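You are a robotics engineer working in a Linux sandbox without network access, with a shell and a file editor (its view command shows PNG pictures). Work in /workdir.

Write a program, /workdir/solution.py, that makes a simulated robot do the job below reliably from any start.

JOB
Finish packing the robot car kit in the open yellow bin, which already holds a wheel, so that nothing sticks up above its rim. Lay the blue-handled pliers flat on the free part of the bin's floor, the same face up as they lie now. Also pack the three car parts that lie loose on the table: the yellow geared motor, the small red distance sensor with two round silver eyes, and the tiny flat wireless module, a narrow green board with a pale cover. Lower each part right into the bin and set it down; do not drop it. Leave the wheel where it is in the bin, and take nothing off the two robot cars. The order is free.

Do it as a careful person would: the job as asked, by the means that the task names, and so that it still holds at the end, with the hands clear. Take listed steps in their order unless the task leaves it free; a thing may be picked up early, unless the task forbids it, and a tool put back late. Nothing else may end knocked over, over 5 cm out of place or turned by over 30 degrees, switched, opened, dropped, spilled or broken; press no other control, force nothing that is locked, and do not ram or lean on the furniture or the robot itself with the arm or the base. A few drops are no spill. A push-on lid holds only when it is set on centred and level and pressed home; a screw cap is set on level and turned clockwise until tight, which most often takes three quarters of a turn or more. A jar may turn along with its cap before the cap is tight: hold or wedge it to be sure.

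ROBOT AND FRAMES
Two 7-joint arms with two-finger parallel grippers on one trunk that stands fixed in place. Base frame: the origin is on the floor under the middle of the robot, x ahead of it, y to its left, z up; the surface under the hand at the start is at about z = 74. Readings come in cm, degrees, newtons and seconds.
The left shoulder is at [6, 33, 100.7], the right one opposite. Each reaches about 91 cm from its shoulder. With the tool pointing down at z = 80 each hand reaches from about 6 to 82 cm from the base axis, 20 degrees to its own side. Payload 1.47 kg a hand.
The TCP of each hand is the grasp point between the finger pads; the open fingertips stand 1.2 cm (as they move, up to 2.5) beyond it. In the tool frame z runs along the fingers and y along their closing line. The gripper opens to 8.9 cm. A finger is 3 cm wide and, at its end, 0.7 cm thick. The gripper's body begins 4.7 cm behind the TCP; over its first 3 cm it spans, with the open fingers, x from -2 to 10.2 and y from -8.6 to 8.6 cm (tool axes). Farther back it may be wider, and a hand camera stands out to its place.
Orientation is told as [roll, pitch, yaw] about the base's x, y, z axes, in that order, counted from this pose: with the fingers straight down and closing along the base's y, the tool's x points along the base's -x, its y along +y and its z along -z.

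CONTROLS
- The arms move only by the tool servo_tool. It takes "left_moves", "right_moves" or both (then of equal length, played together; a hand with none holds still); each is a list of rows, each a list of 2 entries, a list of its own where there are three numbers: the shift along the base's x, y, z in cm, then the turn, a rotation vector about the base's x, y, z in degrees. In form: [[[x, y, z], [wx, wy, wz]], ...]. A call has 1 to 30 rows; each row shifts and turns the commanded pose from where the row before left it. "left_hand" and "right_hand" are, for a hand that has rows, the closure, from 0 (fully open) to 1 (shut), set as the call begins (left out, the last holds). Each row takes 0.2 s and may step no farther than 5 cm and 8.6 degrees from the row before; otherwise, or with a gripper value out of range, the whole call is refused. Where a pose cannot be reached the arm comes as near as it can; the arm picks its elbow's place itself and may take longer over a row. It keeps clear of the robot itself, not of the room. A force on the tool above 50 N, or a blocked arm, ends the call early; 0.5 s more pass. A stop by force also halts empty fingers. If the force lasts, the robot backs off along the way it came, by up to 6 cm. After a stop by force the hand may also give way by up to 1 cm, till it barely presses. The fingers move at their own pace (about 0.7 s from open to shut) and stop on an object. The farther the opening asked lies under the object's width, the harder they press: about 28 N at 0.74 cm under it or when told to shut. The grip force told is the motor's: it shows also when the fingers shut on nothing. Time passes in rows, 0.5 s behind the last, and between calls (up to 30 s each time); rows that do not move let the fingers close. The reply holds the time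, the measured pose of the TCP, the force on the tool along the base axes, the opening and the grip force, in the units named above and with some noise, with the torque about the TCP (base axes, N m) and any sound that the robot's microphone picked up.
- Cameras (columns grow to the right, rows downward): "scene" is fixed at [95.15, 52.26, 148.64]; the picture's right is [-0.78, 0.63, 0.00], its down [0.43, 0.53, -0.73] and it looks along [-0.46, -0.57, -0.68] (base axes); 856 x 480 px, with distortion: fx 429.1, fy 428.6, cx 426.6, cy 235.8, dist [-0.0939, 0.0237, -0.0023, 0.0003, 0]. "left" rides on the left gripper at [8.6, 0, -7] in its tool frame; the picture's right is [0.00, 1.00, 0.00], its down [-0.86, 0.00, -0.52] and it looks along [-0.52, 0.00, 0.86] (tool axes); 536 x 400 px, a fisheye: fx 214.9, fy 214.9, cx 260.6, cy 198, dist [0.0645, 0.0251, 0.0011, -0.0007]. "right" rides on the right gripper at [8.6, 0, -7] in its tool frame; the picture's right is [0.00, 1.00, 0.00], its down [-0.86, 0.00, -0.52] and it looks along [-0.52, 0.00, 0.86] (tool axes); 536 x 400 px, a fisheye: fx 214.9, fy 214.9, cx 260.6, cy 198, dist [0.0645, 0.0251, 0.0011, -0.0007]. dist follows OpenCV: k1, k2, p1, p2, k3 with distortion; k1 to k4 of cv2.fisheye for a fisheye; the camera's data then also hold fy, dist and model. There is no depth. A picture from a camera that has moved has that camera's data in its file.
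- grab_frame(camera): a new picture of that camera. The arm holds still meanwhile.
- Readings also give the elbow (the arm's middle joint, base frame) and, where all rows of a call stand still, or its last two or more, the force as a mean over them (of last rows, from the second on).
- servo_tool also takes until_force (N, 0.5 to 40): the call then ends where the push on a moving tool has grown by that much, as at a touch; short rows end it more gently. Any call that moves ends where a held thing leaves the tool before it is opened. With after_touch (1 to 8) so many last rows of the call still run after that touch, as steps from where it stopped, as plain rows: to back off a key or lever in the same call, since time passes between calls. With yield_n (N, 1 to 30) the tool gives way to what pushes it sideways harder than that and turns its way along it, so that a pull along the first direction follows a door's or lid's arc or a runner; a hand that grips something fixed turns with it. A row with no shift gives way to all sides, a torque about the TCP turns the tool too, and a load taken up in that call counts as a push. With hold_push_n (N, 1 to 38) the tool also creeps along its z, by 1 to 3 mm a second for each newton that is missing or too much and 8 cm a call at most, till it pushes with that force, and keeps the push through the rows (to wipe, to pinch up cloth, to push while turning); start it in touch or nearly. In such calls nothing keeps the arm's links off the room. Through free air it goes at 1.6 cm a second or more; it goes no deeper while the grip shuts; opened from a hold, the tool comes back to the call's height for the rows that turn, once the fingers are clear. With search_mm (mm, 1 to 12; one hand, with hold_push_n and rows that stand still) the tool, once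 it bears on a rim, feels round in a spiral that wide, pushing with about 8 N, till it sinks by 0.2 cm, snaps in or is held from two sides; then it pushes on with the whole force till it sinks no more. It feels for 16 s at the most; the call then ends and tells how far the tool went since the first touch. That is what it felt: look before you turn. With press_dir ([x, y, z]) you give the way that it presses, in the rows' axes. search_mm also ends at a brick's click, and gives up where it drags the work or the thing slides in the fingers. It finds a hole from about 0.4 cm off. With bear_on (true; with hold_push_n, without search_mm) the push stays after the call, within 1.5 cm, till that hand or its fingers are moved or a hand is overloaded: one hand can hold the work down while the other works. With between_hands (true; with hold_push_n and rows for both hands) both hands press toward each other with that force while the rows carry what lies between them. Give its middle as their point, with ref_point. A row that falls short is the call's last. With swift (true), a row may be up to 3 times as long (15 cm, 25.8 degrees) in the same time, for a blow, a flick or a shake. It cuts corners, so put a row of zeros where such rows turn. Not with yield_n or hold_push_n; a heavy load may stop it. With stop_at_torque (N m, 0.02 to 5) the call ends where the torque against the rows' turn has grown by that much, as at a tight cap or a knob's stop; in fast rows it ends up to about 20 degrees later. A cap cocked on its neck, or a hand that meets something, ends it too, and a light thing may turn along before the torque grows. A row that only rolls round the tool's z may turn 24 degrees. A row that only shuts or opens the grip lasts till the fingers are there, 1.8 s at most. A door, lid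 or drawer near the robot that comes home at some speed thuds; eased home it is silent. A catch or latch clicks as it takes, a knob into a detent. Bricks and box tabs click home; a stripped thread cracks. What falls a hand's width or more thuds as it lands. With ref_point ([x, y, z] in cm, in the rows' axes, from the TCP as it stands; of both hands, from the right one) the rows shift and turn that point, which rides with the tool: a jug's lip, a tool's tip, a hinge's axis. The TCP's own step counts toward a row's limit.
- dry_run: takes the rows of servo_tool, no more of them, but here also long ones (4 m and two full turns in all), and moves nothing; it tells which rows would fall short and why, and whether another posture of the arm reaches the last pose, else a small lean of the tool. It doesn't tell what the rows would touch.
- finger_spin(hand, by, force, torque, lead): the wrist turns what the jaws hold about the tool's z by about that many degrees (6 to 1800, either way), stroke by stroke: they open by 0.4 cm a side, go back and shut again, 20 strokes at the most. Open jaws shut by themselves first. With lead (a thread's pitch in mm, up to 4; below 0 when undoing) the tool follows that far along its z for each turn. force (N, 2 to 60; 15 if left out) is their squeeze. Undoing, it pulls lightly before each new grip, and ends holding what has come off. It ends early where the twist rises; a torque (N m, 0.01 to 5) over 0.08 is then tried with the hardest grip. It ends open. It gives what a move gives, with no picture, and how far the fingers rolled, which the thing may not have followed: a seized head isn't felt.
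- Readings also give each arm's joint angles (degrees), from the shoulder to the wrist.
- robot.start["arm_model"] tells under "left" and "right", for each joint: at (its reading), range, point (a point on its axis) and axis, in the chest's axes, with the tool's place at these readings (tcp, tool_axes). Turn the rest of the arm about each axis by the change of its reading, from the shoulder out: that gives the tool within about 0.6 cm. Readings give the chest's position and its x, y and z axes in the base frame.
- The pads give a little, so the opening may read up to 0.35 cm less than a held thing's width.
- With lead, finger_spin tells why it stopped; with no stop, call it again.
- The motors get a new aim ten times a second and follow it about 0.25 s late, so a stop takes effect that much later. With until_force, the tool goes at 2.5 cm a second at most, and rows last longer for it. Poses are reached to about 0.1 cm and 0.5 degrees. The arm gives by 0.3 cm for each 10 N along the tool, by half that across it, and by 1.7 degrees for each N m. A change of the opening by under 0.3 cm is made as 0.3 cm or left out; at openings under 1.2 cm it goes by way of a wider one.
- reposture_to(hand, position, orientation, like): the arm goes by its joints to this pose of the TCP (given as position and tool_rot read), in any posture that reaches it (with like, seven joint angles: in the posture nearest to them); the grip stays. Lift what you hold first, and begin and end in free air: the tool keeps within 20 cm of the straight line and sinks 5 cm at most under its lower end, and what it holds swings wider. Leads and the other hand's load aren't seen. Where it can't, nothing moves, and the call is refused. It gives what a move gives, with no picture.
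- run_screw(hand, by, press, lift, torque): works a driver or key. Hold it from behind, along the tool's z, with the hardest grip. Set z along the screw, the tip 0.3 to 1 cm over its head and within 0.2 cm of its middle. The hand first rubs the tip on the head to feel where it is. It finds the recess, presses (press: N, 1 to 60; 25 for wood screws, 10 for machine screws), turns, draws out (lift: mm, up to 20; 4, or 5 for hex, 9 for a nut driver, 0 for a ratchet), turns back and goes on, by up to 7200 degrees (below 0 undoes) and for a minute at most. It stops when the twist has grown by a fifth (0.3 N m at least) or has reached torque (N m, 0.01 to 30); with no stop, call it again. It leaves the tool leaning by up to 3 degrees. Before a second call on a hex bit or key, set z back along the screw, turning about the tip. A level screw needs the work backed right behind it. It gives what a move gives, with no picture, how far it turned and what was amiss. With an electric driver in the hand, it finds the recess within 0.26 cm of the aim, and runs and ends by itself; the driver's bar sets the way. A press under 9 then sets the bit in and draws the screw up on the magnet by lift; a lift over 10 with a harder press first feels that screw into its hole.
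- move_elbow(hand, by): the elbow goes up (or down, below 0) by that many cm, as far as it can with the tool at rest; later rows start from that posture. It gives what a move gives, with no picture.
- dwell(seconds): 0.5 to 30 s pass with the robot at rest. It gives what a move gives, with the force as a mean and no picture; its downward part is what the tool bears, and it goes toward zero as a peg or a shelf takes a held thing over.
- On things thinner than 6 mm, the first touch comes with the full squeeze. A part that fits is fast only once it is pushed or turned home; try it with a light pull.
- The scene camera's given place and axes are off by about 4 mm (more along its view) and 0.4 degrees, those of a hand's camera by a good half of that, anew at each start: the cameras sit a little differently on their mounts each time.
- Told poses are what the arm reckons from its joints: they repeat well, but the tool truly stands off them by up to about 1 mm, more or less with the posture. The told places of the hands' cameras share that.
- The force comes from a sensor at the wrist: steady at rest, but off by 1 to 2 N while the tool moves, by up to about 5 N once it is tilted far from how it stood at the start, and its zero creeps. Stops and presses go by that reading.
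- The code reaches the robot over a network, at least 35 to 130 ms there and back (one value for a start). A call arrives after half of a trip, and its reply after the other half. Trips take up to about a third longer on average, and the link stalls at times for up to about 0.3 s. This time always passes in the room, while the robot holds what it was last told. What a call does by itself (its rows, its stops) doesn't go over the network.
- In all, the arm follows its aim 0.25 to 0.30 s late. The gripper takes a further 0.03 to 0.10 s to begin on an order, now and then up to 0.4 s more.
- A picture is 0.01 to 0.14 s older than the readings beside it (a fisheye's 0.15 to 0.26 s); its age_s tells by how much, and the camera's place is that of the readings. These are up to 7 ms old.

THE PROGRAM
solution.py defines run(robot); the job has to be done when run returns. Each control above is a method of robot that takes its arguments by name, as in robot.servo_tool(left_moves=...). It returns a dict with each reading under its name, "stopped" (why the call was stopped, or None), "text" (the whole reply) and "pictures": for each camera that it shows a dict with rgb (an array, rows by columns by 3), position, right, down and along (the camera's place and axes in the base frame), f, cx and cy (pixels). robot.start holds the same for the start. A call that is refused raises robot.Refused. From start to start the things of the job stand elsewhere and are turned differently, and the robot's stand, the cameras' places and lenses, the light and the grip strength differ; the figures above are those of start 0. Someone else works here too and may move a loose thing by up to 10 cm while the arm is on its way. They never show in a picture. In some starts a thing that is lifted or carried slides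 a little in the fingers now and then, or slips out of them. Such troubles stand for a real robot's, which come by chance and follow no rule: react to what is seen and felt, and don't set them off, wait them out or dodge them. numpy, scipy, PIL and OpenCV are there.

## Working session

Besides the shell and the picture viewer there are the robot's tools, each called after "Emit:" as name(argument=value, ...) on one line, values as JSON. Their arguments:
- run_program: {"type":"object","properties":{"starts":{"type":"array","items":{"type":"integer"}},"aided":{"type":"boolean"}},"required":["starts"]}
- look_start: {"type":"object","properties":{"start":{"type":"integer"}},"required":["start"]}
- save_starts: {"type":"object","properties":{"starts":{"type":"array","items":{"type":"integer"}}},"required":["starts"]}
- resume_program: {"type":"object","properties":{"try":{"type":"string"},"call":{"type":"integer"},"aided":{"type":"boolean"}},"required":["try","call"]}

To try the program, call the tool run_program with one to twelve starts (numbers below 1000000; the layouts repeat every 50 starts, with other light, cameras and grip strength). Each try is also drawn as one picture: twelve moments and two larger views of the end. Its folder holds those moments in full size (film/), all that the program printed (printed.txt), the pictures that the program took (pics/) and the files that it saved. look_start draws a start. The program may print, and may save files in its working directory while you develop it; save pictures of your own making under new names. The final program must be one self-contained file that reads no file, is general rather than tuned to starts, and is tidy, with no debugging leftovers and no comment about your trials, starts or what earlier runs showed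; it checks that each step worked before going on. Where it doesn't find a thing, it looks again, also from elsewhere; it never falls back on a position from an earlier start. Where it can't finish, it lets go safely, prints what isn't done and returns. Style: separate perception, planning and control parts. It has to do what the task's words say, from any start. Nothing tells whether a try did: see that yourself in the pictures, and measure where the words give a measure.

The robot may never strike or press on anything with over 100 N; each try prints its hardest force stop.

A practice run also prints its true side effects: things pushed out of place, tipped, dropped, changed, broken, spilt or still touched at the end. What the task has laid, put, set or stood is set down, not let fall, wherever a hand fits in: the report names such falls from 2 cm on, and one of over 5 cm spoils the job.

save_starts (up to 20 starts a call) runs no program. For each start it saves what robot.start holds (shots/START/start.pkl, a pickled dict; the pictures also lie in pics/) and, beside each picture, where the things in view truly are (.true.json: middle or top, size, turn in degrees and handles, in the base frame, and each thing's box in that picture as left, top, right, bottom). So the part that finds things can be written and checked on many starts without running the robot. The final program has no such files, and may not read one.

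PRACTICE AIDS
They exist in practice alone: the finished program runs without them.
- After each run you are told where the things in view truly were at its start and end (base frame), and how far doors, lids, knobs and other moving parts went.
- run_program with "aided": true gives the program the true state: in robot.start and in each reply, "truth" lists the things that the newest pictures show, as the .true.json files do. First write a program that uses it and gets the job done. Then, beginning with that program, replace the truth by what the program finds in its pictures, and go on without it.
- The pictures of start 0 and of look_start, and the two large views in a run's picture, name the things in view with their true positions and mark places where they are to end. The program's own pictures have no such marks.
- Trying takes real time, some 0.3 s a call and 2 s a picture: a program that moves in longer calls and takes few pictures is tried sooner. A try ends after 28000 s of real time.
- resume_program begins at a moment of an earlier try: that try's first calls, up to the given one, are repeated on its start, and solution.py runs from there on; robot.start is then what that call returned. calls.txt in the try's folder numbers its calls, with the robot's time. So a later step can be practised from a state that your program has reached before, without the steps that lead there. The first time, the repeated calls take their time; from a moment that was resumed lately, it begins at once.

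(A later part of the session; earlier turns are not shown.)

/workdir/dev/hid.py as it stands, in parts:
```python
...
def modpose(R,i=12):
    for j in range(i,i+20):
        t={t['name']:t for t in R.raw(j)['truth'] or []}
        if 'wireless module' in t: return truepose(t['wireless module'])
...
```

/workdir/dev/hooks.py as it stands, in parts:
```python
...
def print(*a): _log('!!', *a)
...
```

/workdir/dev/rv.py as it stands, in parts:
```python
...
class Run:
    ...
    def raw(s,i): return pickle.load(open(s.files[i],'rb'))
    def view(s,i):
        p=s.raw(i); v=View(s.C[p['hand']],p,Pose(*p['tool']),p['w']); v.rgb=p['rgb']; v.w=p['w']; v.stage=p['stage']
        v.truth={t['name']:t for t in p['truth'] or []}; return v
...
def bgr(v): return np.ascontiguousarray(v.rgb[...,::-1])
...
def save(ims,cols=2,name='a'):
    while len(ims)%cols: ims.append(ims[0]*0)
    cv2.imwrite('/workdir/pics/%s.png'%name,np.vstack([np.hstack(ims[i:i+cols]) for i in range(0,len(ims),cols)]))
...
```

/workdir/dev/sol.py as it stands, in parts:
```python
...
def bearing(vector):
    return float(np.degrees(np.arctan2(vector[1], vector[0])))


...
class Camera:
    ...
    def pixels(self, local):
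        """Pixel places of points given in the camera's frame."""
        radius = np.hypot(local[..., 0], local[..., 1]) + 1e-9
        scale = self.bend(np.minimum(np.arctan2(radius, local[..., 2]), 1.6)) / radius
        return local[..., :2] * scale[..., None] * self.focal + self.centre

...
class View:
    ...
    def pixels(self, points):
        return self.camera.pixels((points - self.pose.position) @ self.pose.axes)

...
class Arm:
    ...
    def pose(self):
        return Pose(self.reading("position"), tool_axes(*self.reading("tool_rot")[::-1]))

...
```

```bash
cd /workdir; cat dev/hooks.py; cat dev/rv.py; cat dev/hid.py; cat dev/hid7.py; ls runs/061_start47 runs/061_start47/film
```

```text
# ---------------- DEV HOOKS ----------------
import builtins as _bi, pickle as _pk, time as _tm
np.set_printoptions(precision=2, suppress=True, linewidth=170)
_T = {}
_N = [0]
_L = [None, 0]
_t0 = _tm.process_time()
def _log(*a):
    with open('log.txt', 'a') as f: _bi.print('[%3.0f|%d]' % (_L[0].readings['t'], _L[1]), *a, file=f)
def print(*a): _log('!!', *a)
_call = Link.call
def _lcall(self, control, **k):
    _L[0] = self; _L[1] += 1
    r = _call(self, control, **k)
    if r and 'as much as was asked' not in r: _log('STOP', control, r[:160])
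    return r
Link.call = _lcall
def _true(kind):
    t = _T.get(kind.name)
    if t is None: return None
    x, y = t['centre'][:2]
    if kind.name == 'pliers':
        p = np.array([x, y, 0]) + 0.78 * heading(t['yaw'] + 90); x, y = p[:2]
    return Pose(np.array([x, y, t['centre'][2]]), turn(t['yaw'] + {MOTOR: 90, SENSOR: 3, MODULE: -14}.get(kind, 0)))
def _cmp(kind, pose):
    t = _true(kind)
    return '' if t is None else 'err %s %.0f tilt %s/%.0f' % (pose.position - t.position, wrap(bearing(pose.axes[:, 0]) - bearing(t.axes[:, 0])), _T[kind.name]['tilt'], np.degrees(np.arccos(np.clip(pose.axes[2, 2], -1, 1))))
def _picture(self):
    self.call("dwell", seconds=0.5)
    r = self.link.robot.grab_frame(camera=self.name); _L[1] += 1
    if r.get('truth'): _T.clear()
    for t in r.get('truth') or []:
        if 'centre' in t: _T[t['name']] = t
    p = r['pictures'][self.name]
    ld = self.load and dict(kind=self.load.kind.name, held=(self.load.held.position, self.load.held.axes), site=self.load.site.point)
    sc = _SC[0] and dict(bin=(_SC[0].bin_pose.position, _SC[0].bin_pose.axes), packed={k.name: (v.position, v.axes) for k, v in _SC[0].packed.items()})
    _pk.dump(dict(p, hand=self.name, tool=(self.pose.position, self.pose.axes), w=self.opening, truth=r.get('truth'), stage=_STAGE[-1], load=ld, scene=sc), open('v%03d.pkl' % _N[0], 'wb')); _N[0] += 1
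    if self.load: _log('  held #%d w %.2f' % (_N[0] - 1, self.opening), _cmp(self.load.kind, self.pose @ self.load.held))
    return p, self.pose, self.opening
Arm.picture = _picture
_STAGE = ['']
_SC = [None]
def _wrap(cls, name, after=None):
    if not hasattr(cls, name): return
    f = getattr(cls, name)
    def g(self, *a, **k):
        _STAGE.append(name)
        try: r = f(self, *a, **k)
        finally: _STAGE.pop()
        if after:
            m = after(self, r, *a, **k)
            if m is not None: _log(name, m)
        return r
    setattr(cls, name, g)
def _plan(self, p, *a):
    if p is None: return None
    g = p.grasp
    return '%s %s site %s flip %d skew %d tilt %d lean %d play %.1f strain %.2f cost %.2f lvl %.1f -> %s%s' % (g.kind.name[:6], p.hand, np.array(g.site.point[:2] + (g.site.width,)), g.flip, g.skew, g.tilt, g.lean, g.play, p.strain, p.cost, p.level, 'FETCH' if p.target is None else '%s %s' % (p.target.position[:2], tool_angles(p.target.axes)), '')
def _binerr(self):
    _SC[0] = self.scene
    b = self.scene.bin_pose; t = _T.get('parts bin')
    return '%s %.1f %s' % (b.position[:2], bearing(b.axes[:, 0]), '' if t is None else 'true %s %s' % (t['centre'][:2], t['yaw']))
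def _loose(s, k): return '%.2f %s' % (s.scene.loose[k].score, s.scene.loose[k].pose.position[:2]) if k in s.scene.loose else '-'
def _packed(s, k): return _cmp(k, s.scene.bin_pose @ s.scene.packed[k]) + ' at %s' % s.scene.packed[k].position if k in s.scene.packed else 'not packed'
_wrap(Scout, 'survey', lambda s, r: _binerr(s) + ' wheel %s ' % s.scene.wheel + ' | '.join(k.name[:4] + ' ' + _loose(s, k) for k in KINDS))
_wrap(Packer, 'plan', _plan)
_locate = Scout.locate
def _loc(s, k):
    n = _N[0]; _STAGE.append('search')
    try: _locate(s, k)
    finally:
        _STAGE.pop()
        if _N[0] > n: _log('search #%d-%d' % (n, _N[0] - 1), _loose(s, k))
Scout.locate = _loc
_wrap(Scout, 'measure_load', lambda s, r, arm: _cmp(arm.load.kind, arm.pose @ arm.load.held))
_wrap(Packer, 'close_in', lambda s, r, arm, p: '#%d %.2f %s' % (_N[0] - 1, s.scene.loose[p.grasp.kind].score, _cmp(p.grasp.kind, r)))
def _pinch(s, r, arm, g, thing):
    ob = s.scene.obstacle_field(); c = clearance(ob, [arm.pose], arm.points)
    if c < 0.6: _log('!! tight lift %.2f intr %.1f' % (c, intrusion(ob, headroom(ob), through([g.tool_pose(thing), arm.pose], 0.5), arm.points)))
    return 'w %.2f held %s' % (arm.opening, arm.load.held.position)
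_wrap(Packer, 'pinch', _pinch)
_wu = way_up
def way_up(k, ob, pose, points, h):
    r = _wu(k, ob, pose, points, h)
    if r is None and _STAGE[-1] not in ('plan', '', 'search'): _log('!! no way up in', _STAGE[-1], '%.2f' % clearance(ob, [pose], points))
    return r
_wrap(Packer, 'carry', lambda s, r, arm, *a: 'w %.2f q %s elbow z %.0f' % (arm.opening, arm.reading('joint angles').round(), arm.reading('elbow')[2]))
_mob = Scout.measure_over_bin
def _mob2(s, arm):
    h = arm.load.held; _mob(s, arm); _log('measure_bin', _binerr(s))
    if arm.load.held is not h: _log('!! load corrected by', arm.load.held.position - h.position, angle_between(arm.load.held.axes, h.axes))
Scout.measure_over_bin = _mob2
_wrap(Packer, 'lower', lambda s, r, arm, pose, *a, **k: '%s early %.2f at %s %s F %s w %.2f' % (r, _Z[0] - pose.position[2], (s.scene.bin_pose.inverse() @ pose).position, tool_angles(pose.axes).round(), arm.reading('force'), arm.opening))
_wrap(Packer, 'stow')
_wrap(Scout, 'confirm', lambda s, r, k: '#%d %s %s bin %s' % (_N[0] - 1, s.scene.done(k), _packed(s, k), _binerr(s)))
_wrap(Packer, 'put_on_table', lambda *a: '')
_wrap(Packer, 'let_go', lambda *a: '')
_wrap(Packer, 'lay_ready', lambda s, r, g, c: _log('!! LAID READY', g.hand, g.grasp.site.point[1], g.grasp.tilt, c, _loose(s, PLIERS)))

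import gzip as _gz
_init = Setback.__init__
def _sinit(self, *a):
    _init(self, *a)
    if _SC[0] is not None:
        s = _SC[0]; P = lambda p: (p.position, p.axes)
        arms = _TEAM[0].arms
        d = dict(bin=P(s.bin_pose), wheel=s.wheel, solid=np.packbits(s.clutter.solid), table=s.clutter.table, loose={k.name: P(v.pose) for k, v in s.loose.items()},
                 packed={k.name: P(v) for k, v in s.packed.items()}, readings={k: v for k, v in _L[0].readings.items() if k != 'pictures'},
                 start={k: v for k, v in _L[0].robot.start.items() if k != 'pictures'},
                 loads={n: (a.load.kind.name, a.load.kind.sites.index(a.load.site), P(a.load.held), a.load.width, a.load.up) for n, a in arms.items() if a.load})
        _pk.dump(d, _gz.open('scene%03d.gz' % _L[1], 'wb'))
    _log('  setback', str(self)[:60], 'in', _STAGE[-1])
Setback.__init__ = _sinit
_TEAM = [None]
_wrap(Team, '__init__', lambda s, *a: _TEAM.__setitem__(0, s))

_Z = [0]
_servo = Arm.servo
def _sv(self, rows, **o):
    r = _servo(self, rows, **o)
    if 'until_force' in o: _Z[0] = self.pose.position[2]
    return r
Arm.servo = _sv

_S = []
_shift = Watch.shift
def _sh(self, p):
    r = _shift(self, p); _S.append(r); _L[1] += 1; return r
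Watch.shift = _sh
_rake = Packer.rake
def _wrake(self, arm, stroke):
    s = stroke; _S.clear()
    _log('!! RAKE %s u%.0f tilt %.0f %s %s from %s to %s' % (arm.name[0], arm.load.site.point[0], tool_angles(s.tool_poses(arm.load)[0].axes)[1], type(s).__name__, [v for v in vars(s).values() if isinstance(v, (int, float))], s.track[0].position[:2].round(1), s.track[-1].position[:2].round(1)))
    try: return _rake(self, arm, s)
    finally:
        _log('pushes', np.round(_S, 1)); m = max(_S + [0])
        _log('!! car moved max %.1f end %.1f' % (m, self.scout.watch(s.thing.pose.position)())); arm.picture()
Packer.rake = _wrake
import sys; sys.path.insert(0,'/workdir/dev'); sys.path.insert(0,'/workdir')
import numpy as np, cv2, glob, pickle, time
from cam import tile
import sol
from sol import *
np.set_printoptions(precision=2, suppress=True, linewidth=170)
class Run:
    def __init__(s,name):
        s.dir=sorted(glob.glob('/workdir/runs/%s*'%name))[0]; s.files=sorted(glob.glob(s.dir+'/v*.pkl')); s.C={}
        P=[]
        for f in s.files[:14]:
            p=pickle.load(open(f,'rb'))
            if p['stage']=='survey': P.append(p)
        for h in('left','right'):
            Q=[p for p in P if p['hand']==h]
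            s.C[h]=Camera(Q[0],Pose(*Q[0]['tool'])); s.C[h].calibrate(Q)
            if hasattr(s.C[h],'balance'): s.C[h].balance([(p,Pose(*p['tool']),p['w']) for p in Q])
    def raw(s,i): return pickle.load(open(s.files[i],'rb'))
    def view(s,i):
        p=s.raw(i); v=View(s.C[p['hand']],p,Pose(*p['tool']),p['w']); v.rgb=p['rgb']; v.w=p['w']; v.stage=p['stage']
        v.truth={t['name']:t for t in p['truth'] or []}; return v
    def stages(s): return [(i,s.raw(i)['stage']) for i in range(len(s.files))]
def bgr(v): return np.ascontiguousarray(v.rgb[...,::-1])
def dots(im,v,pts,col=(255,0,255),z=1):
    for q in v.pixels(pts): cv2.circle(im,tuple((q*z).round().astype(int)),0,col,-1)
    return im
def save(ims,cols=2,name='a'):
    while len(ims)%cols: ims.append(ims[0]*0)
    cv2.imwrite('/workdir/pics/%s.png'%name,np.vstack([np.hstack(ims[i:i+cols]) for i in range(0,len(ims),cols)]))
from data import truepose, show
def parts(M,v,pose,on_table=True):
    g=M.outline((pose.position-v.pose.position)@pose.axes); out=[]
    for n,p in g.items():
        c=sample(v.layers,v.pixels(pose.apply(p)))
        out.append('%s %s bare %.2f fit %.2f'%(n,np.median(c[:,:3],0),np.maximum(c[:,3]-1,0).mean(),likeness(n if n not in('rim','halo') else 'pale',c).mean()))
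    return '\n   '.join(out)
KN={k.name:k for k in KINDS}
def carried(R,i,v):
    l=R.raw(i)['load']; return l and Sighting(KN[l['kind']],v.tool@Pose(*l['held']),1)
def truebin(v):
    t=v.truth['parts bin']; return flat_pose(*t['centre'][:2],t['yaw']) if 'centre' in t else flat_pose(*t['top'][:2],t['yaw'])
import gzip
def load_scene(path):
    d=pickle.load(gzip.open(glob.glob('/workdir/runs/'+path)[0],'rb'))
    sc=Scene(Pose(*d['bin']),d['wheel']); c=sc.clutter
    c.solid=np.unpackbits(d['solid'])[:c.solid.size].reshape(c.solid.shape).astype(bool); c.table=d['table']
    sc.loose={KN[k]:Sighting(KN[k],Pose(*v),1) for k,v in d['loose'].items()}
    sc.packed={KN[k]:Pose(*v) for k,v in d['packed'].items()}
    K={h:Kinematics(d['start'],h) for h in('left','right')}
    r=d['readings']
    tools={h:Pose(np.array(r[h+'_position']),tool_axes(*r[h+'_tool_rot'][::-1])) for h in K}
    joints={h:np.radians(r[h+'_joint angles']) for h in K}
    loads={h:Load(KN[l[0]],KN[l[0]].sites[l[1]],Pose(*l[2]),l[3],l[4]) for h,l in d['loads'].items()}
    return sc,K,tools,joints,loads
class FakeTeam: pass
def rebuild(name,last=None,kinds=(MODULE,),poses=None):
    R=Run(name); S=R.stages(); sv=[R.view(i) for i,s in S if s=='survey']
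    sc=Scout(FakeTeam()); b=find_bin(sv); sc.scene=Scene(b,find_wheel(sv,b))
    for k in KINDS: sc.note(sc.sightings(k,sv),k.sure)
    for k,p in (poses or {}).items(): sc.scene.loose[k]=Sighting(k,p,1)
    for v in sv: sc.map(v)
    for k in KINDS:
        if k not in kinds and k is not SENSOR: sc.scene.loose.pop(k,None)
    for i,s in S:
        if s in('plan','search') and (last is None or i<=last): sc.map(R.view(i))
    return sc.scene,R
from rv import *
HID=[('036_start157',33),('044_start201',33),('044_start207',34),('044_start137',31),('045_start129',33),('045_start257',32),('051_start237',38),('051_start287',41),('056_start337',39),('056_start387',30),('058_start307',29),('060_start40',43),('060_start47',42),('060_start48',33)]
def modpose(R,i=12):
    for j in range(i,i+20):
        t={t['name']:t for t in R.raw(j)['truth'] or []}
        if 'wireless module' in t: return truepose(t['wireless module'])
def scout(R):
    sc=Scout(FakeTeam()); sv=[R.view(i) for i in range(12)]; b=find_bin(sv); sc.scene=Scene(b,find_wheel(sv,b)); return sc,sv
if __name__=='__main__':
    for name,last in HID:
        R=Run(name); P=modpose(R)
        if P is None: print(name,'no truth'); continue
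        sc,sv=scout(R); V=[R.view(i) for i in range(12,last+1)]
        t=time.time(); F=sc.sightings(MODULE,V,in_shade=True)
        good=[f for f in F if alike(f.pose,P,1.2,30)]; bad=[f for f in F if not alike(f.pose,P,3,ANY_ANGLE)]
        print(name,P.position[:2],'true %.2f'%(good[0].score if good else 0),'false',['%.2f %s'%(f.score,f.pose.position[:2].round()) for f in bad[:3]],'%.0fs'%(time.time()-t),flush=True)
from hid import *
for name,last in [('061_start40',38),('061_start47',39),('061_start97',38),('061_start98',38)]:
    R=Run(name); P=modpose(R); sc,sv=scout(R); M=sc.matchers[MODULE]
    V=[R.view(i) for i in range(12,last+1)]
    t=M.refine(M.best_views(V,P),P)
    print(name,P.position,'true refined %.2f'%t.score,t.pose.position)
    print('  views',['%d %s %.2f'%(i+12,(v.pose.position-P.position).round(),M.scores(v,[t.pose])[0][0]) for i,v in enumerate(V) if i>=12])
    for n in (len(V)-9,len(V)):
        F=sc.sightings(MODULE,V[:n],in_shade=True)
        print('  ',n,['%.2f %s'%(f.score,f.pose.position[:2].round()) for f in F[:6]])
        print('   shade',['%.2f %s'%(f.score,f.pose.position[:2].round()) for f in ShadeMatcher().search(V[:n],lambda p:True)[:8]], 'true %.2f'%ShadeMatcher().refine(ShadeMatcher().best_views(V[:n],t.pose),t.pose).score)
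runs/061_start47:
calls.txt
film
film.png
log.txt
pics
printed.txt
scene159.gz
solution.py
v000.pkl
v001.pkl
v002.pkl
v003.pkl
v004.pkl
v005.pkl
v006.pkl
v007.pkl
v008.pkl
v009.pkl
v010.pkl
v011.pkl
v012.pkl
v013.pkl
v014.pkl
v015.pkl
v016.pkl
v017.pkl
v018.pkl
v019.pkl
v020.pkl
v021.pkl
v022.pkl
v023.pkl
v024.pkl
v025.pkl
v026.pkl
v027.pkl
v028.pkl
v029.pkl
v030.pkl
v031.pkl
v032.pkl
v033.pkl
v034.pkl
v035.pkl
v036.pkl
v037.pkl
v038.pkl
v039.pkl
v040.pkl
v041.pkl
v042.pkl
v043.pkl
v044.pkl
v045.pkl
v046.pkl
v047.pkl
v048.pkl

runs/061_start47/film:
00_0s.png
01_20s.png
02_43s.png
03_87s.png
04_113s.png
05_135s.png
06_171s.png
07_208s.png
08_263s.png
09_337s.png
10_430s.png
11_485s.png
```

```bash
cd /workdir/dev; cat > t_x.py <<'E'
from hid import *
for name in ('061_start40','061_start47','061_start48'):
    R=Run(name); P=modpose(R); t={t['name']:t for t in R.raw(12)['truth']}
    print(name,P.position,bearing(P.axes[:,0]))
    allt={}
    for j in range(0,30):
        for t in R.raw(j)['truth'] or []: allt.setdefault(t['name'],t)
    b=allt['parts bin']; bc=np.array(b.get('centre',b.get('top')))
    print(' bin',bc)
    if name.endswith('47'):
      for n,t in allt.items():
        c=np.array(t.get('centre',t.get('top')))
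        print('   ',n,(c-bc*[1,1,0]).round(1),t.get('size'),t.get('yaw'),t.get('tilt'))
E
python3 t_x.py; grep -n "RAKE\|car moved\|!!" ../runs/059_start47/printed.txt | head; cat ../runs/059_start47/printed.txt | head -30;  cat ../runs/059_start48/printed.txt | head -30; grep "!!" ../runs/060_start47/log.txt ../runs/060_start48/log.txt ../runs/060_start40/log.txt ../runs/061_start48/log.txt| cut -c1-220
```

```text
061_start40 [81.6  16.1  74.25] 89.00000000000001
 bin [31.  15.  74.4]
061_start47 [87.3  18.6  74.25] -89.99999999999999
 bin [36.  10.  74.4]
    pliers [21.7  3.3 74.8] [17.3, 4.0, 1.6] -2.0 1
    parts bin [ 0.   0.  74.4] [13.6, 22.1] 0.0 None
    wireless module [51.3  8.6 74.3] [4.1, 2.5, 0.5] -76.0 0
    geared motor [  0.9 -25.9  75.1] [1.8, 6.4, 2.2] -96.0 0
    distance sensor [36.2 -1.7 74.9] [4.5, 1.7, 2.1] -46.0 17
    cross screwdriver [16.5 33.  75.5] [20.4, 3.4, 3.1] -78.0 0
    spare wheel [ 3.4  5.5 75.6] [6.6, 6.6, 2.5] -90.0 0
    marker pen [17.  16.  74.9] [13.5, 2.0, 1.8] -70.0 0
    kitchen scale tare button [-3.6 58.5 75.9] None None None
    grey recycling tray [21.5 49.  75.1] [15.0, 11.0, 2.2] -90.0 0
    sponge [  7.5 -74.   75.6] None None None
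    alkaline battery [22.  50.5 75.1] [5.0, 1.4, 1.4] -12.0 0
    rechargeable battery [ 19.5 -55.   75.1] [5.0, 1.4, 1.4] 0.0 0
    jumper wire [46.1 22.6 81. ] None None None
    computer power plug [39.1 21.2 74.4] [1.1, 0.7, 1.6] -54.0 90
    propped car motor driver [49.7  3.5 81.9] [4.3, 4.3, 2.6] -85.0 16
    insulating tape [ 23.  -19.   74.9] [6.2, 6.2, 1.9] -90.0 0
    empty tape core [ 17.5 -25.5  74.9] [3.8, 3.8, 1.9] -90.0 0
    blue battery tray [ 19.5 -55.   75.1] [15.0, 11.0, 2.2] -90.0 0
    battery tester [ 21.5 -36.5  75.3] [9.0, 9.0, 2.6] -90.0 0
    tester plunger [ 21.5 -32.3  75.9] None None None
    test wheel [ 34.5 -47.6  79. ] None None None
    motor test rig [ 36.5 -45.   77. ] [9.0, 8.0, 6.1] -90.0 0
    voltage dial [ 47.5 -53.2  79.2] None None None
    test lead [ 42.4 -47.6  77.3] None None None
    bench power supply [ 54.5 -49.5  79. ] [13.6, 14.4, 10.0] -90.0 0
    supply switch [ 48.2 -44.7  76.8] None None None
    red test lead plug [ 46.4 -47.3  76.2] [0.8, 0.8, 1.6] -90.0 90
    black test lead plug [ 46.4 -49.3  76.2] [0.8, 0.8, 1.6] -90.0 90
    single-board computer [44.1 20.7 75. ] [8.7, 5.6, 2.0] -54.0 0
    upload button [44.2 18.1 75.1] None None None
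    indicator light [43.  29.3 76. ] [0.6, 0.6, 2.2] -54.0 0
    flat data plug [49.  17.3 75.4] [1.5, 0.7, 2.4] 36.0 90
    battery [50.8  2.4 80.1] [1.5, 5.0, 1.4] -92.0 16
    parked car battery clip [ 45.4 -19.4  80. ] [2.4, 1.3, 0.6] -81.0 90
    parked car block battery [ 44.9 -22.   80. ] [2.6, 1.7, 4.6] -84.0 90
    drive wheel [ 42.1 -23.9  77.3] None None None
061_start48 [81.8  24.3  74.25] -24.0
 bin [31.  15.  74.4]
wireless module: it does not lie as it did
pliers: they push the clutter along
Everything is packed.
pliers: they push the clutter along
pliers: they push the clutter along
pliers: they push the clutter along
geared motor: the fingers closed to 0.0 cm
distance sensor: it does not lie as it did
Everything is packed.
../runs/060_start47/log.txt:[348|198] !! wireless module: it does not lie as it did
../runs/060_start47/log.txt:[788|426] !! LAID READY left 2.0 61 -20 0.00 [67.26 15.78]
../runs/060_start47/log.txt:[900|484] !! RAKE l u-5 tilt 46 Pull [-20, 15, 13, 13, 6] from [87.7 18.3] to [73.7 23.5]
../runs/060_start47/log.txt:[944|531] !! car moved max 1.4 end 1.4
../runs/060_start47/log.txt:[945|533] !! pliers: they push the clutter along
../runs/060_start47/log.txt:[1012|567] !! LAID READY left 2.0 61 -20 0.00 [67.3  15.69]
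../runs/060_start47/log.txt:[1390|773] !! RAKE l u-5 tilt 47 Sweep [10, 15, -1, 6.2, 60, 13, 6] from [87.8 18.4] to [75.6 26.9]
../runs/060_start47/log.txt:[1426|809] !! car moved max 2.2 end 2.2
../runs/060_start47/log.txt:[1427|811] !! pliers: they push the clutter along
../runs/060_start47/log.txt:[1498|845] !! LAID READY left 2.0 55 10 0.00 [70.19 17.2 ]
../runs/060_start47/log.txt:[1852|1051] !! RAKE l u-3 tilt -17 Pull [0, 9, 13, 11, 6] from [87.8 18.5] to [78.8 18.5]
../runs/060_start47/log.txt:[1911|1143] !! car moved max 2.2 end 2.2
../runs/060_start47/log.txt:[2240|1295] !! Everything is packed.
../runs/060_start48/log.txt:[367|188] !! LAID READY left 2.0 55 10 0.00 [61.24  8.12]
../runs/060_start48/log.txt:[499|251] !! RAKE l u-5 tilt 46 Sweep [10, 15, -1, 6.2, 60, 13, 6] from [82.  24.2] to [69.9 32.8]
../runs/060_start48/log.txt:[533|286] !! car moved max 1.4 end 1.1
../runs/060_start48/log.txt:[534|288] !! pliers: they push the clutter along
../runs/060_start48/log.txt:[576|310] !! pliers: it does not lie as it did
../runs/060_start48/log.txt:[576|310] !! LAID READY left 2.0 55 10 0.81 [65.28  7.9 ]
../runs/060_start48/log.txt:[948|510] !! pliers: stopped in row 14 (left hand): the force on the tool changed by as much as was asked; the commanded pose now lies on the row's line, as far along as the tool got
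../runs/060_start48/log.txt:[948|510] !! LAID READY left 2.0 55 -5 0.00 [65.28  8.04]
../runs/060_start48/log.txt:[1088|573] !! RAKE l u-5 tilt 40 Pull [-5, 12, 13, 13, 6] from [82.1 24.2] to [70.1 25.3]
../runs/060_start48/log.txt:[1096|577] !! car moved max 0.0 end 1.1
../runs/060_start48/log.txt:[1097|579] !! pliers: they have swung open
../runs/060_start48/log.txt:[1160|609] !! pliers: the fingertips did not meet the surface where it should be
../runs/060_start48/log.txt:[1160|609] !! LAID READY left 2.0 55 -5 0.00 [64.44  7.93]
../runs/060_start48/log.txt:[1304|673] !! RAKE l u-5 tilt 40 Pull [-5, 12, 13, 13, 6] from [82.1 24.2] to [70.1 25.3]
../runs/060_start48/log.txt:[1312|677] !! car moved max 0.0 end 1.1
../runs/060_start48/log.txt:[1314|679] !! pliers: they have swung open
../runs/060_start48/log.txt:[1376|709] !! pliers: the fingertips did not meet the surface where it should be
../runs/060_start48/log.txt:[1376|709] !! LAID READY left 2.0 55 -5 0.00 [64.46  7.9 ]
../runs/060_start48/log.txt:[1521|772] !! RAKE l u-5 tilt 40 Pull [-5, 12, 13, 13, 6] from [82.1 24.2] to [70.1 25.3]
../runs/060_start48/log.txt:[1530|776] !! car moved max 0.0 end 1.1
../runs/060_start48/log.txt:[1531|778] !! pliers: they have swung open
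../runs/060_start48/log.txt:[1594|810] !! pliers: the fingers closed to 0.0 cm
../runs/060_start48/log.txt:[1594|810] !! LAID READY left 2.0 55 -5 0.00 [64.44  6.49]
../runs/060_start48/log.txt:[1594|810] !! wireless module: there is no room for the hand at it
../runs/060_start48/log.txt:[1795|898] !! Not done: wireless module
../runs/060_start40/log.txt:[282|178] !! wireless module: it is not to be seen
../runs/060_start40/log.txt:[484|257] !! Not done: wireless module
../runs/061_start48/log.txt:[367|188] !! LAID READY left 2.0 55 10 0.00 [61.28  8.15]
../runs/061_start48/log.txt:[500|251] !! RAKE l u-5 tilt 47 Sweep [10, 12, -1, 6.2, 60, 13, 15] from [82.  24.2] to [71.8 30.6]
../runs/061_start48/log.txt:[534|286] !! car moved max 1.4 end 1.4
../runs/061_start48/log.txt:[535|288] !! pliers: they push the clutter along
../runs/061_start48/log.txt:[603|322] !! LAID READY left 2.0 55 10 0.00 [62.76  8.24]
../runs/061_start48/log.txt:[783|411] !! RAKE l u-3 tilt 41 Pull [-5, 12, 13, 12, 6] from [82.1 24.3] to [70.1 25.3]
../runs/061_start48/log.txt:[824|455] !! car moved max 2.2 end 2.2
../runs/061_start48/log.txt:[825|457] !! pliers: they push the clutter along
../runs/061_start48/log.txt:[896|491] !! LAID READY left 1.92 55 -5 0.00 [67.27 11.23]
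../runs/061_start48/log.txt:[1083|580] !! RAKE l u-3 tilt -8 Pull [25, 15, 13, 12, 6] from [82.1 24.2] to [68.5 17.9]
../runs/061_start48/log.txt:[1121|623] !! car moved max 3.0 end 0.7
../runs/061_start48/log.txt:[1122|625] !! pliers: they push the clutter along
../runs/061_start48/log.txt:[1203|660] !! LAID READY left 1.92 -20 25 0.00 [65.71 20.36]
../runs/061_start48/log.txt:[1396|755] !! RAKE l u-3 tilt 34 Pull [-15, 15, 13, 11, 6] from [82.1 24.2] to [67.6 28.1]
../runs/061_start48/log.txt:[1430|783] !! car moved max 1.6 end 0.7
../runs/061_start48/log.txt:[1431|785] !! pliers: they push the clutter along
../runs/061_start48/log.txt:[1699|949] !! LAID READY left -1.92 48 -15 0.00 [61.25 30.85]
../runs/061_start48/log.txt:[1871|1047] !! distance sensor: it does not lie as it did
../runs/061_start48/log.txt:[1886|1058] !! wireless module: there is no room for the hand at it
../runs/061_start48/log.txt:[2067|1135] !! Not done: wireless module
```

```bash
cd /workdir/dev; cat > t_x.py <<'E'
from hid import *
import sys
name=sys.argv[1]; R=Run(name); P=modpose(R)
b=None
for j in range(12):
    for t in R.raw(j)['truth'] or []:
        if t['name']=='parts bin': b=np.array(t.get('centre',t.get('top')))*[1,1,0]
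out=[]
for i in range(12,len(R.files)):
    p=R.raw(i); c=np.array(p['position'])
    if c[2]<98 and np.linalg.norm(c-P.position)<45: out.append('%d %s %s'%(i,p['stage'][:4],(c-P.position).round()))
print('; '.join(out))
E
python3 t_x.py 061_start48; python3 t_x.py 060_start47;python3 t_x.py 061_start40; ls -d ../runs/*start{40,90,47,97,48,98}
```

```text
27 sear [-22.  -4.  20.]; 28 sear [-12.  -4.  24.]; 29 sear [-22. -24.  20.]; 30 sear [-12. -24.  17.]; 31 sear [-22. -35.  17.]; 40 plan [-15.   2.  17.]; 42 plan [-12.  -7.  17.]; 44 clos [-33. -17.  19.]; 51 plan [-15.   1.  17.]; 53 plan [-12.  -7.  17.]; 58 clos [-32. -22.  18.]; 59 meas [-24.  -4.  17.]; 60  [-23.  -4.  16.]; 64 clos [-16. -13.  18.]; 69 sear [-20.   6.  17.]; 70 sear [-20.  -6.  20.]; 77 plan [-15.   2.  17.]; 79 plan [-12.  -7.  17.]; 84 clos [-29. -20.  18.]; 85 meas [-18.   7.  18.]; 86  [-18.   7.  17.]; 90 clos [-15. -14.  18.]; 95 sear [-20.   6.  17.]; 103 plan [-15.   2.  17.]; 105 plan [-12.  -7.  17.]; 106 plan [-9.  1. 17.]; 110 clos [-30.  -9.  14.]; 111 meas [-28.  -9.  13.]; 112  [-28.  -9.  12.]; 116 clos [-12.  -4.  19.]; 122 sear [-20.   6.  17.]; 129 plan [-15.   1.  17.]; 131 plan [-12.  -7.  17.]; 137 clos [-23. -10.  19.]; 138 meas [-17.  -1.  17.]; 139  [-17.  -1.  16.]; 157 sear [-12.   6.  17.]; 158 sear [-12.  -4.  17.]; 159 sear [-12. -24.  17.]; 160 sear [-22. -34.  17.]; 165 sear [-20. -15.  20.]; 172 clos [-13.   4.  19.]; 178 sear [-20.   6.  20.]; 200 clos [-16.   7.  18.]
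25 sear [-17.  11.  17.]; 26 sear [-17.   1.  17.]; 27 sear [-17.  -9.  20.]; 28 sear [-17. -19.  17.]; 29 sear [-17. -29.  17.]; 31 sear [-25.  12.  17.]; 33 sear [-21.   4.  17.]; 34 sear [-19.  12.  17.]; 37 sear [-19.  12.  17.]; 40 sear [-33.   7.  20.]; 65 sear [-17.  21.  17.]; 66 sear [-17.  11.  17.]; 67 sear [-17.   1.  17.]; 68 sear [-17.  -8.  20.]; 69 sear [-17. -19.  17.]; 70 sear [-17. -29.  17.]; 72 sear [-25.  12.  17.]; 73 sear [-20.  20.  17.]; 74 sear [-21.   4.  17.]; 75 sear [-19.  12.  17.]; 76 sear [-19.  11.  17.]; 77 sear [-14.  19.  17.]; 78 sear [-15.   3.  17.]; 79 sear [-13.  11.  20.]; 80 sear [-24.  20.  17.]; 81 sear [-20.  28.  17.]; 82 sear [-19.  12.  17.]; 83 sear [-18.  21.  17.]; 90 plan [-14.   2.  17.]; 93 clos [-11. -14.  19.]; 96 clos [-26.  -6.  19.]; 103 plan [-14.   2.  17.]; 109 clos [-28.   8.  17.]; 110 meas [-20.  13.  18.]; 111  [-20.  13.  17.]; 115 clos [-16.  -5.  19.]; 131 sear [-17.  21.  17.]; 132 sear [-17.  11.  17.]; 133 sear [-17.   1.  20.]; 134 sear [-17.  -9.  20.]; 136 sear [-17. -19.  17.]; 137 sear [-17. -29.  17.]; 139 sear [-14.   2.  17.]; 141 sear [-12.  -6.  20.]; 142 sear [-22.  10.  17.]; 143 sear [-18.  17.  17.]; 144 sear [-19.   1.  20.]; 145 sear [-16.  10.  17.]; 146 sear [-23.  20.  17.]; 147 sear [-20.  28.  17.]; 148 sear [-19.  12.  17.]; 149 sear [-17.  20.  17.]; 156 plan [-14.   2.  17.]; 158 plan [-12.  -6.  20.]; 162 clos [-27.   7.  18.]; 163 meas [-23.  -4.  17.]; 164  [-23.  -4.  17.]; 168 clos [-16.  -5.  19.]; 184 sear [-17.  21.  17.]; 185 sear [-17.  11.  17.]; 186 sear [-17.   1.  20.]; 187 sear [-17.  -9.  20.]; 189 sear [-17. -19.  17.]; 190 sear [-17. -29.  17.]; 192 sear [-14.   2.  20.]; 194 sear [-12.  -6.  17.]; 195 sear [-19.  11.  17.]; 196 sear [-14.  19.  17.]; 197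 sear [-15.   3.  20.]; 198 sear [-13.  11.  20.]; 199 sear [-25.  12.  17.]; 200 sear [-21.  20.  17.]; 201 sear [-21.   4.  17.]; 202 sear [-19.  12.  17.]; 209 plan [-14.   2.  20.]; 211 plan [-12.  -6.  17.]; 215 clos [-29. -15.  11.]; 216 meas [-30.  -4.  11.]; 217  [-34.  -4.   9.]; 227 clos [-23.   2.  11.]; 231 clos [-21.  -8.  17.]; 237 clos [-17.   2.  19.]
26 sear [-21.   4.  20.]; 28 sear [-21. -16.  20.]; 29 sear [-11. -16.  20.]; 30 sear [-22. -26.  17.]; 33 sear [-17.   2.  17.]; 36 sear [ -8. -12.  17.]; 38 sear [-12.  -0.  17.]; 39 clos [-35.  -8.  19.]; 45 clos [-11.  -5.  19.]
../runs/059_start40
../runs/059_start47
../runs/059_start48
../runs/060_start40
../runs/060_start47
../runs/060_start48
../runs/061_start40
../runs/061_start47
../runs/061_start48
../runs/061_start90
../runs/061_start97
../runs/061_start98
```

```bash
cd /workdir/dev; cat > t_y.py <<'E'
from hid import *
import sys
def crop(R,i,P,half=(75,55),z=6,gain=1.0):
    v=R.view(i); c=v.pixels(P+[1,0,2.0]).round().astype(int)
    im=cv2.copyMakeBorder(bgr(v),100,100,100,100,cv2.BORDER_CONSTANT)
    im=im[c[1]+100-half[1]:c[1]+100+half[1],c[0]+100-half[0]:c[0]+100+half[0]]
    im=cv2.resize(im,None,fx=z,fy=z,interpolation=cv2.INTER_CUBIC)
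    im=(255*(im/255.)**0.7).astype(np.uint8)
    cv2.putText(im,'%d %s'%(i,(v.pose.position-P).round()),(5,20),0,0.6,(255,0,255),2)
    return im
if __name__=='__main__':
    name=sys.argv[1]; R=Run(name); P=modpose(R)
    save([crop(R,int(i),P.position,(100,70),4) for i in sys.argv[2:]],2)
E
python3 t_y.py 060_start47 217 216 73 90
```

```text
(no output)
```

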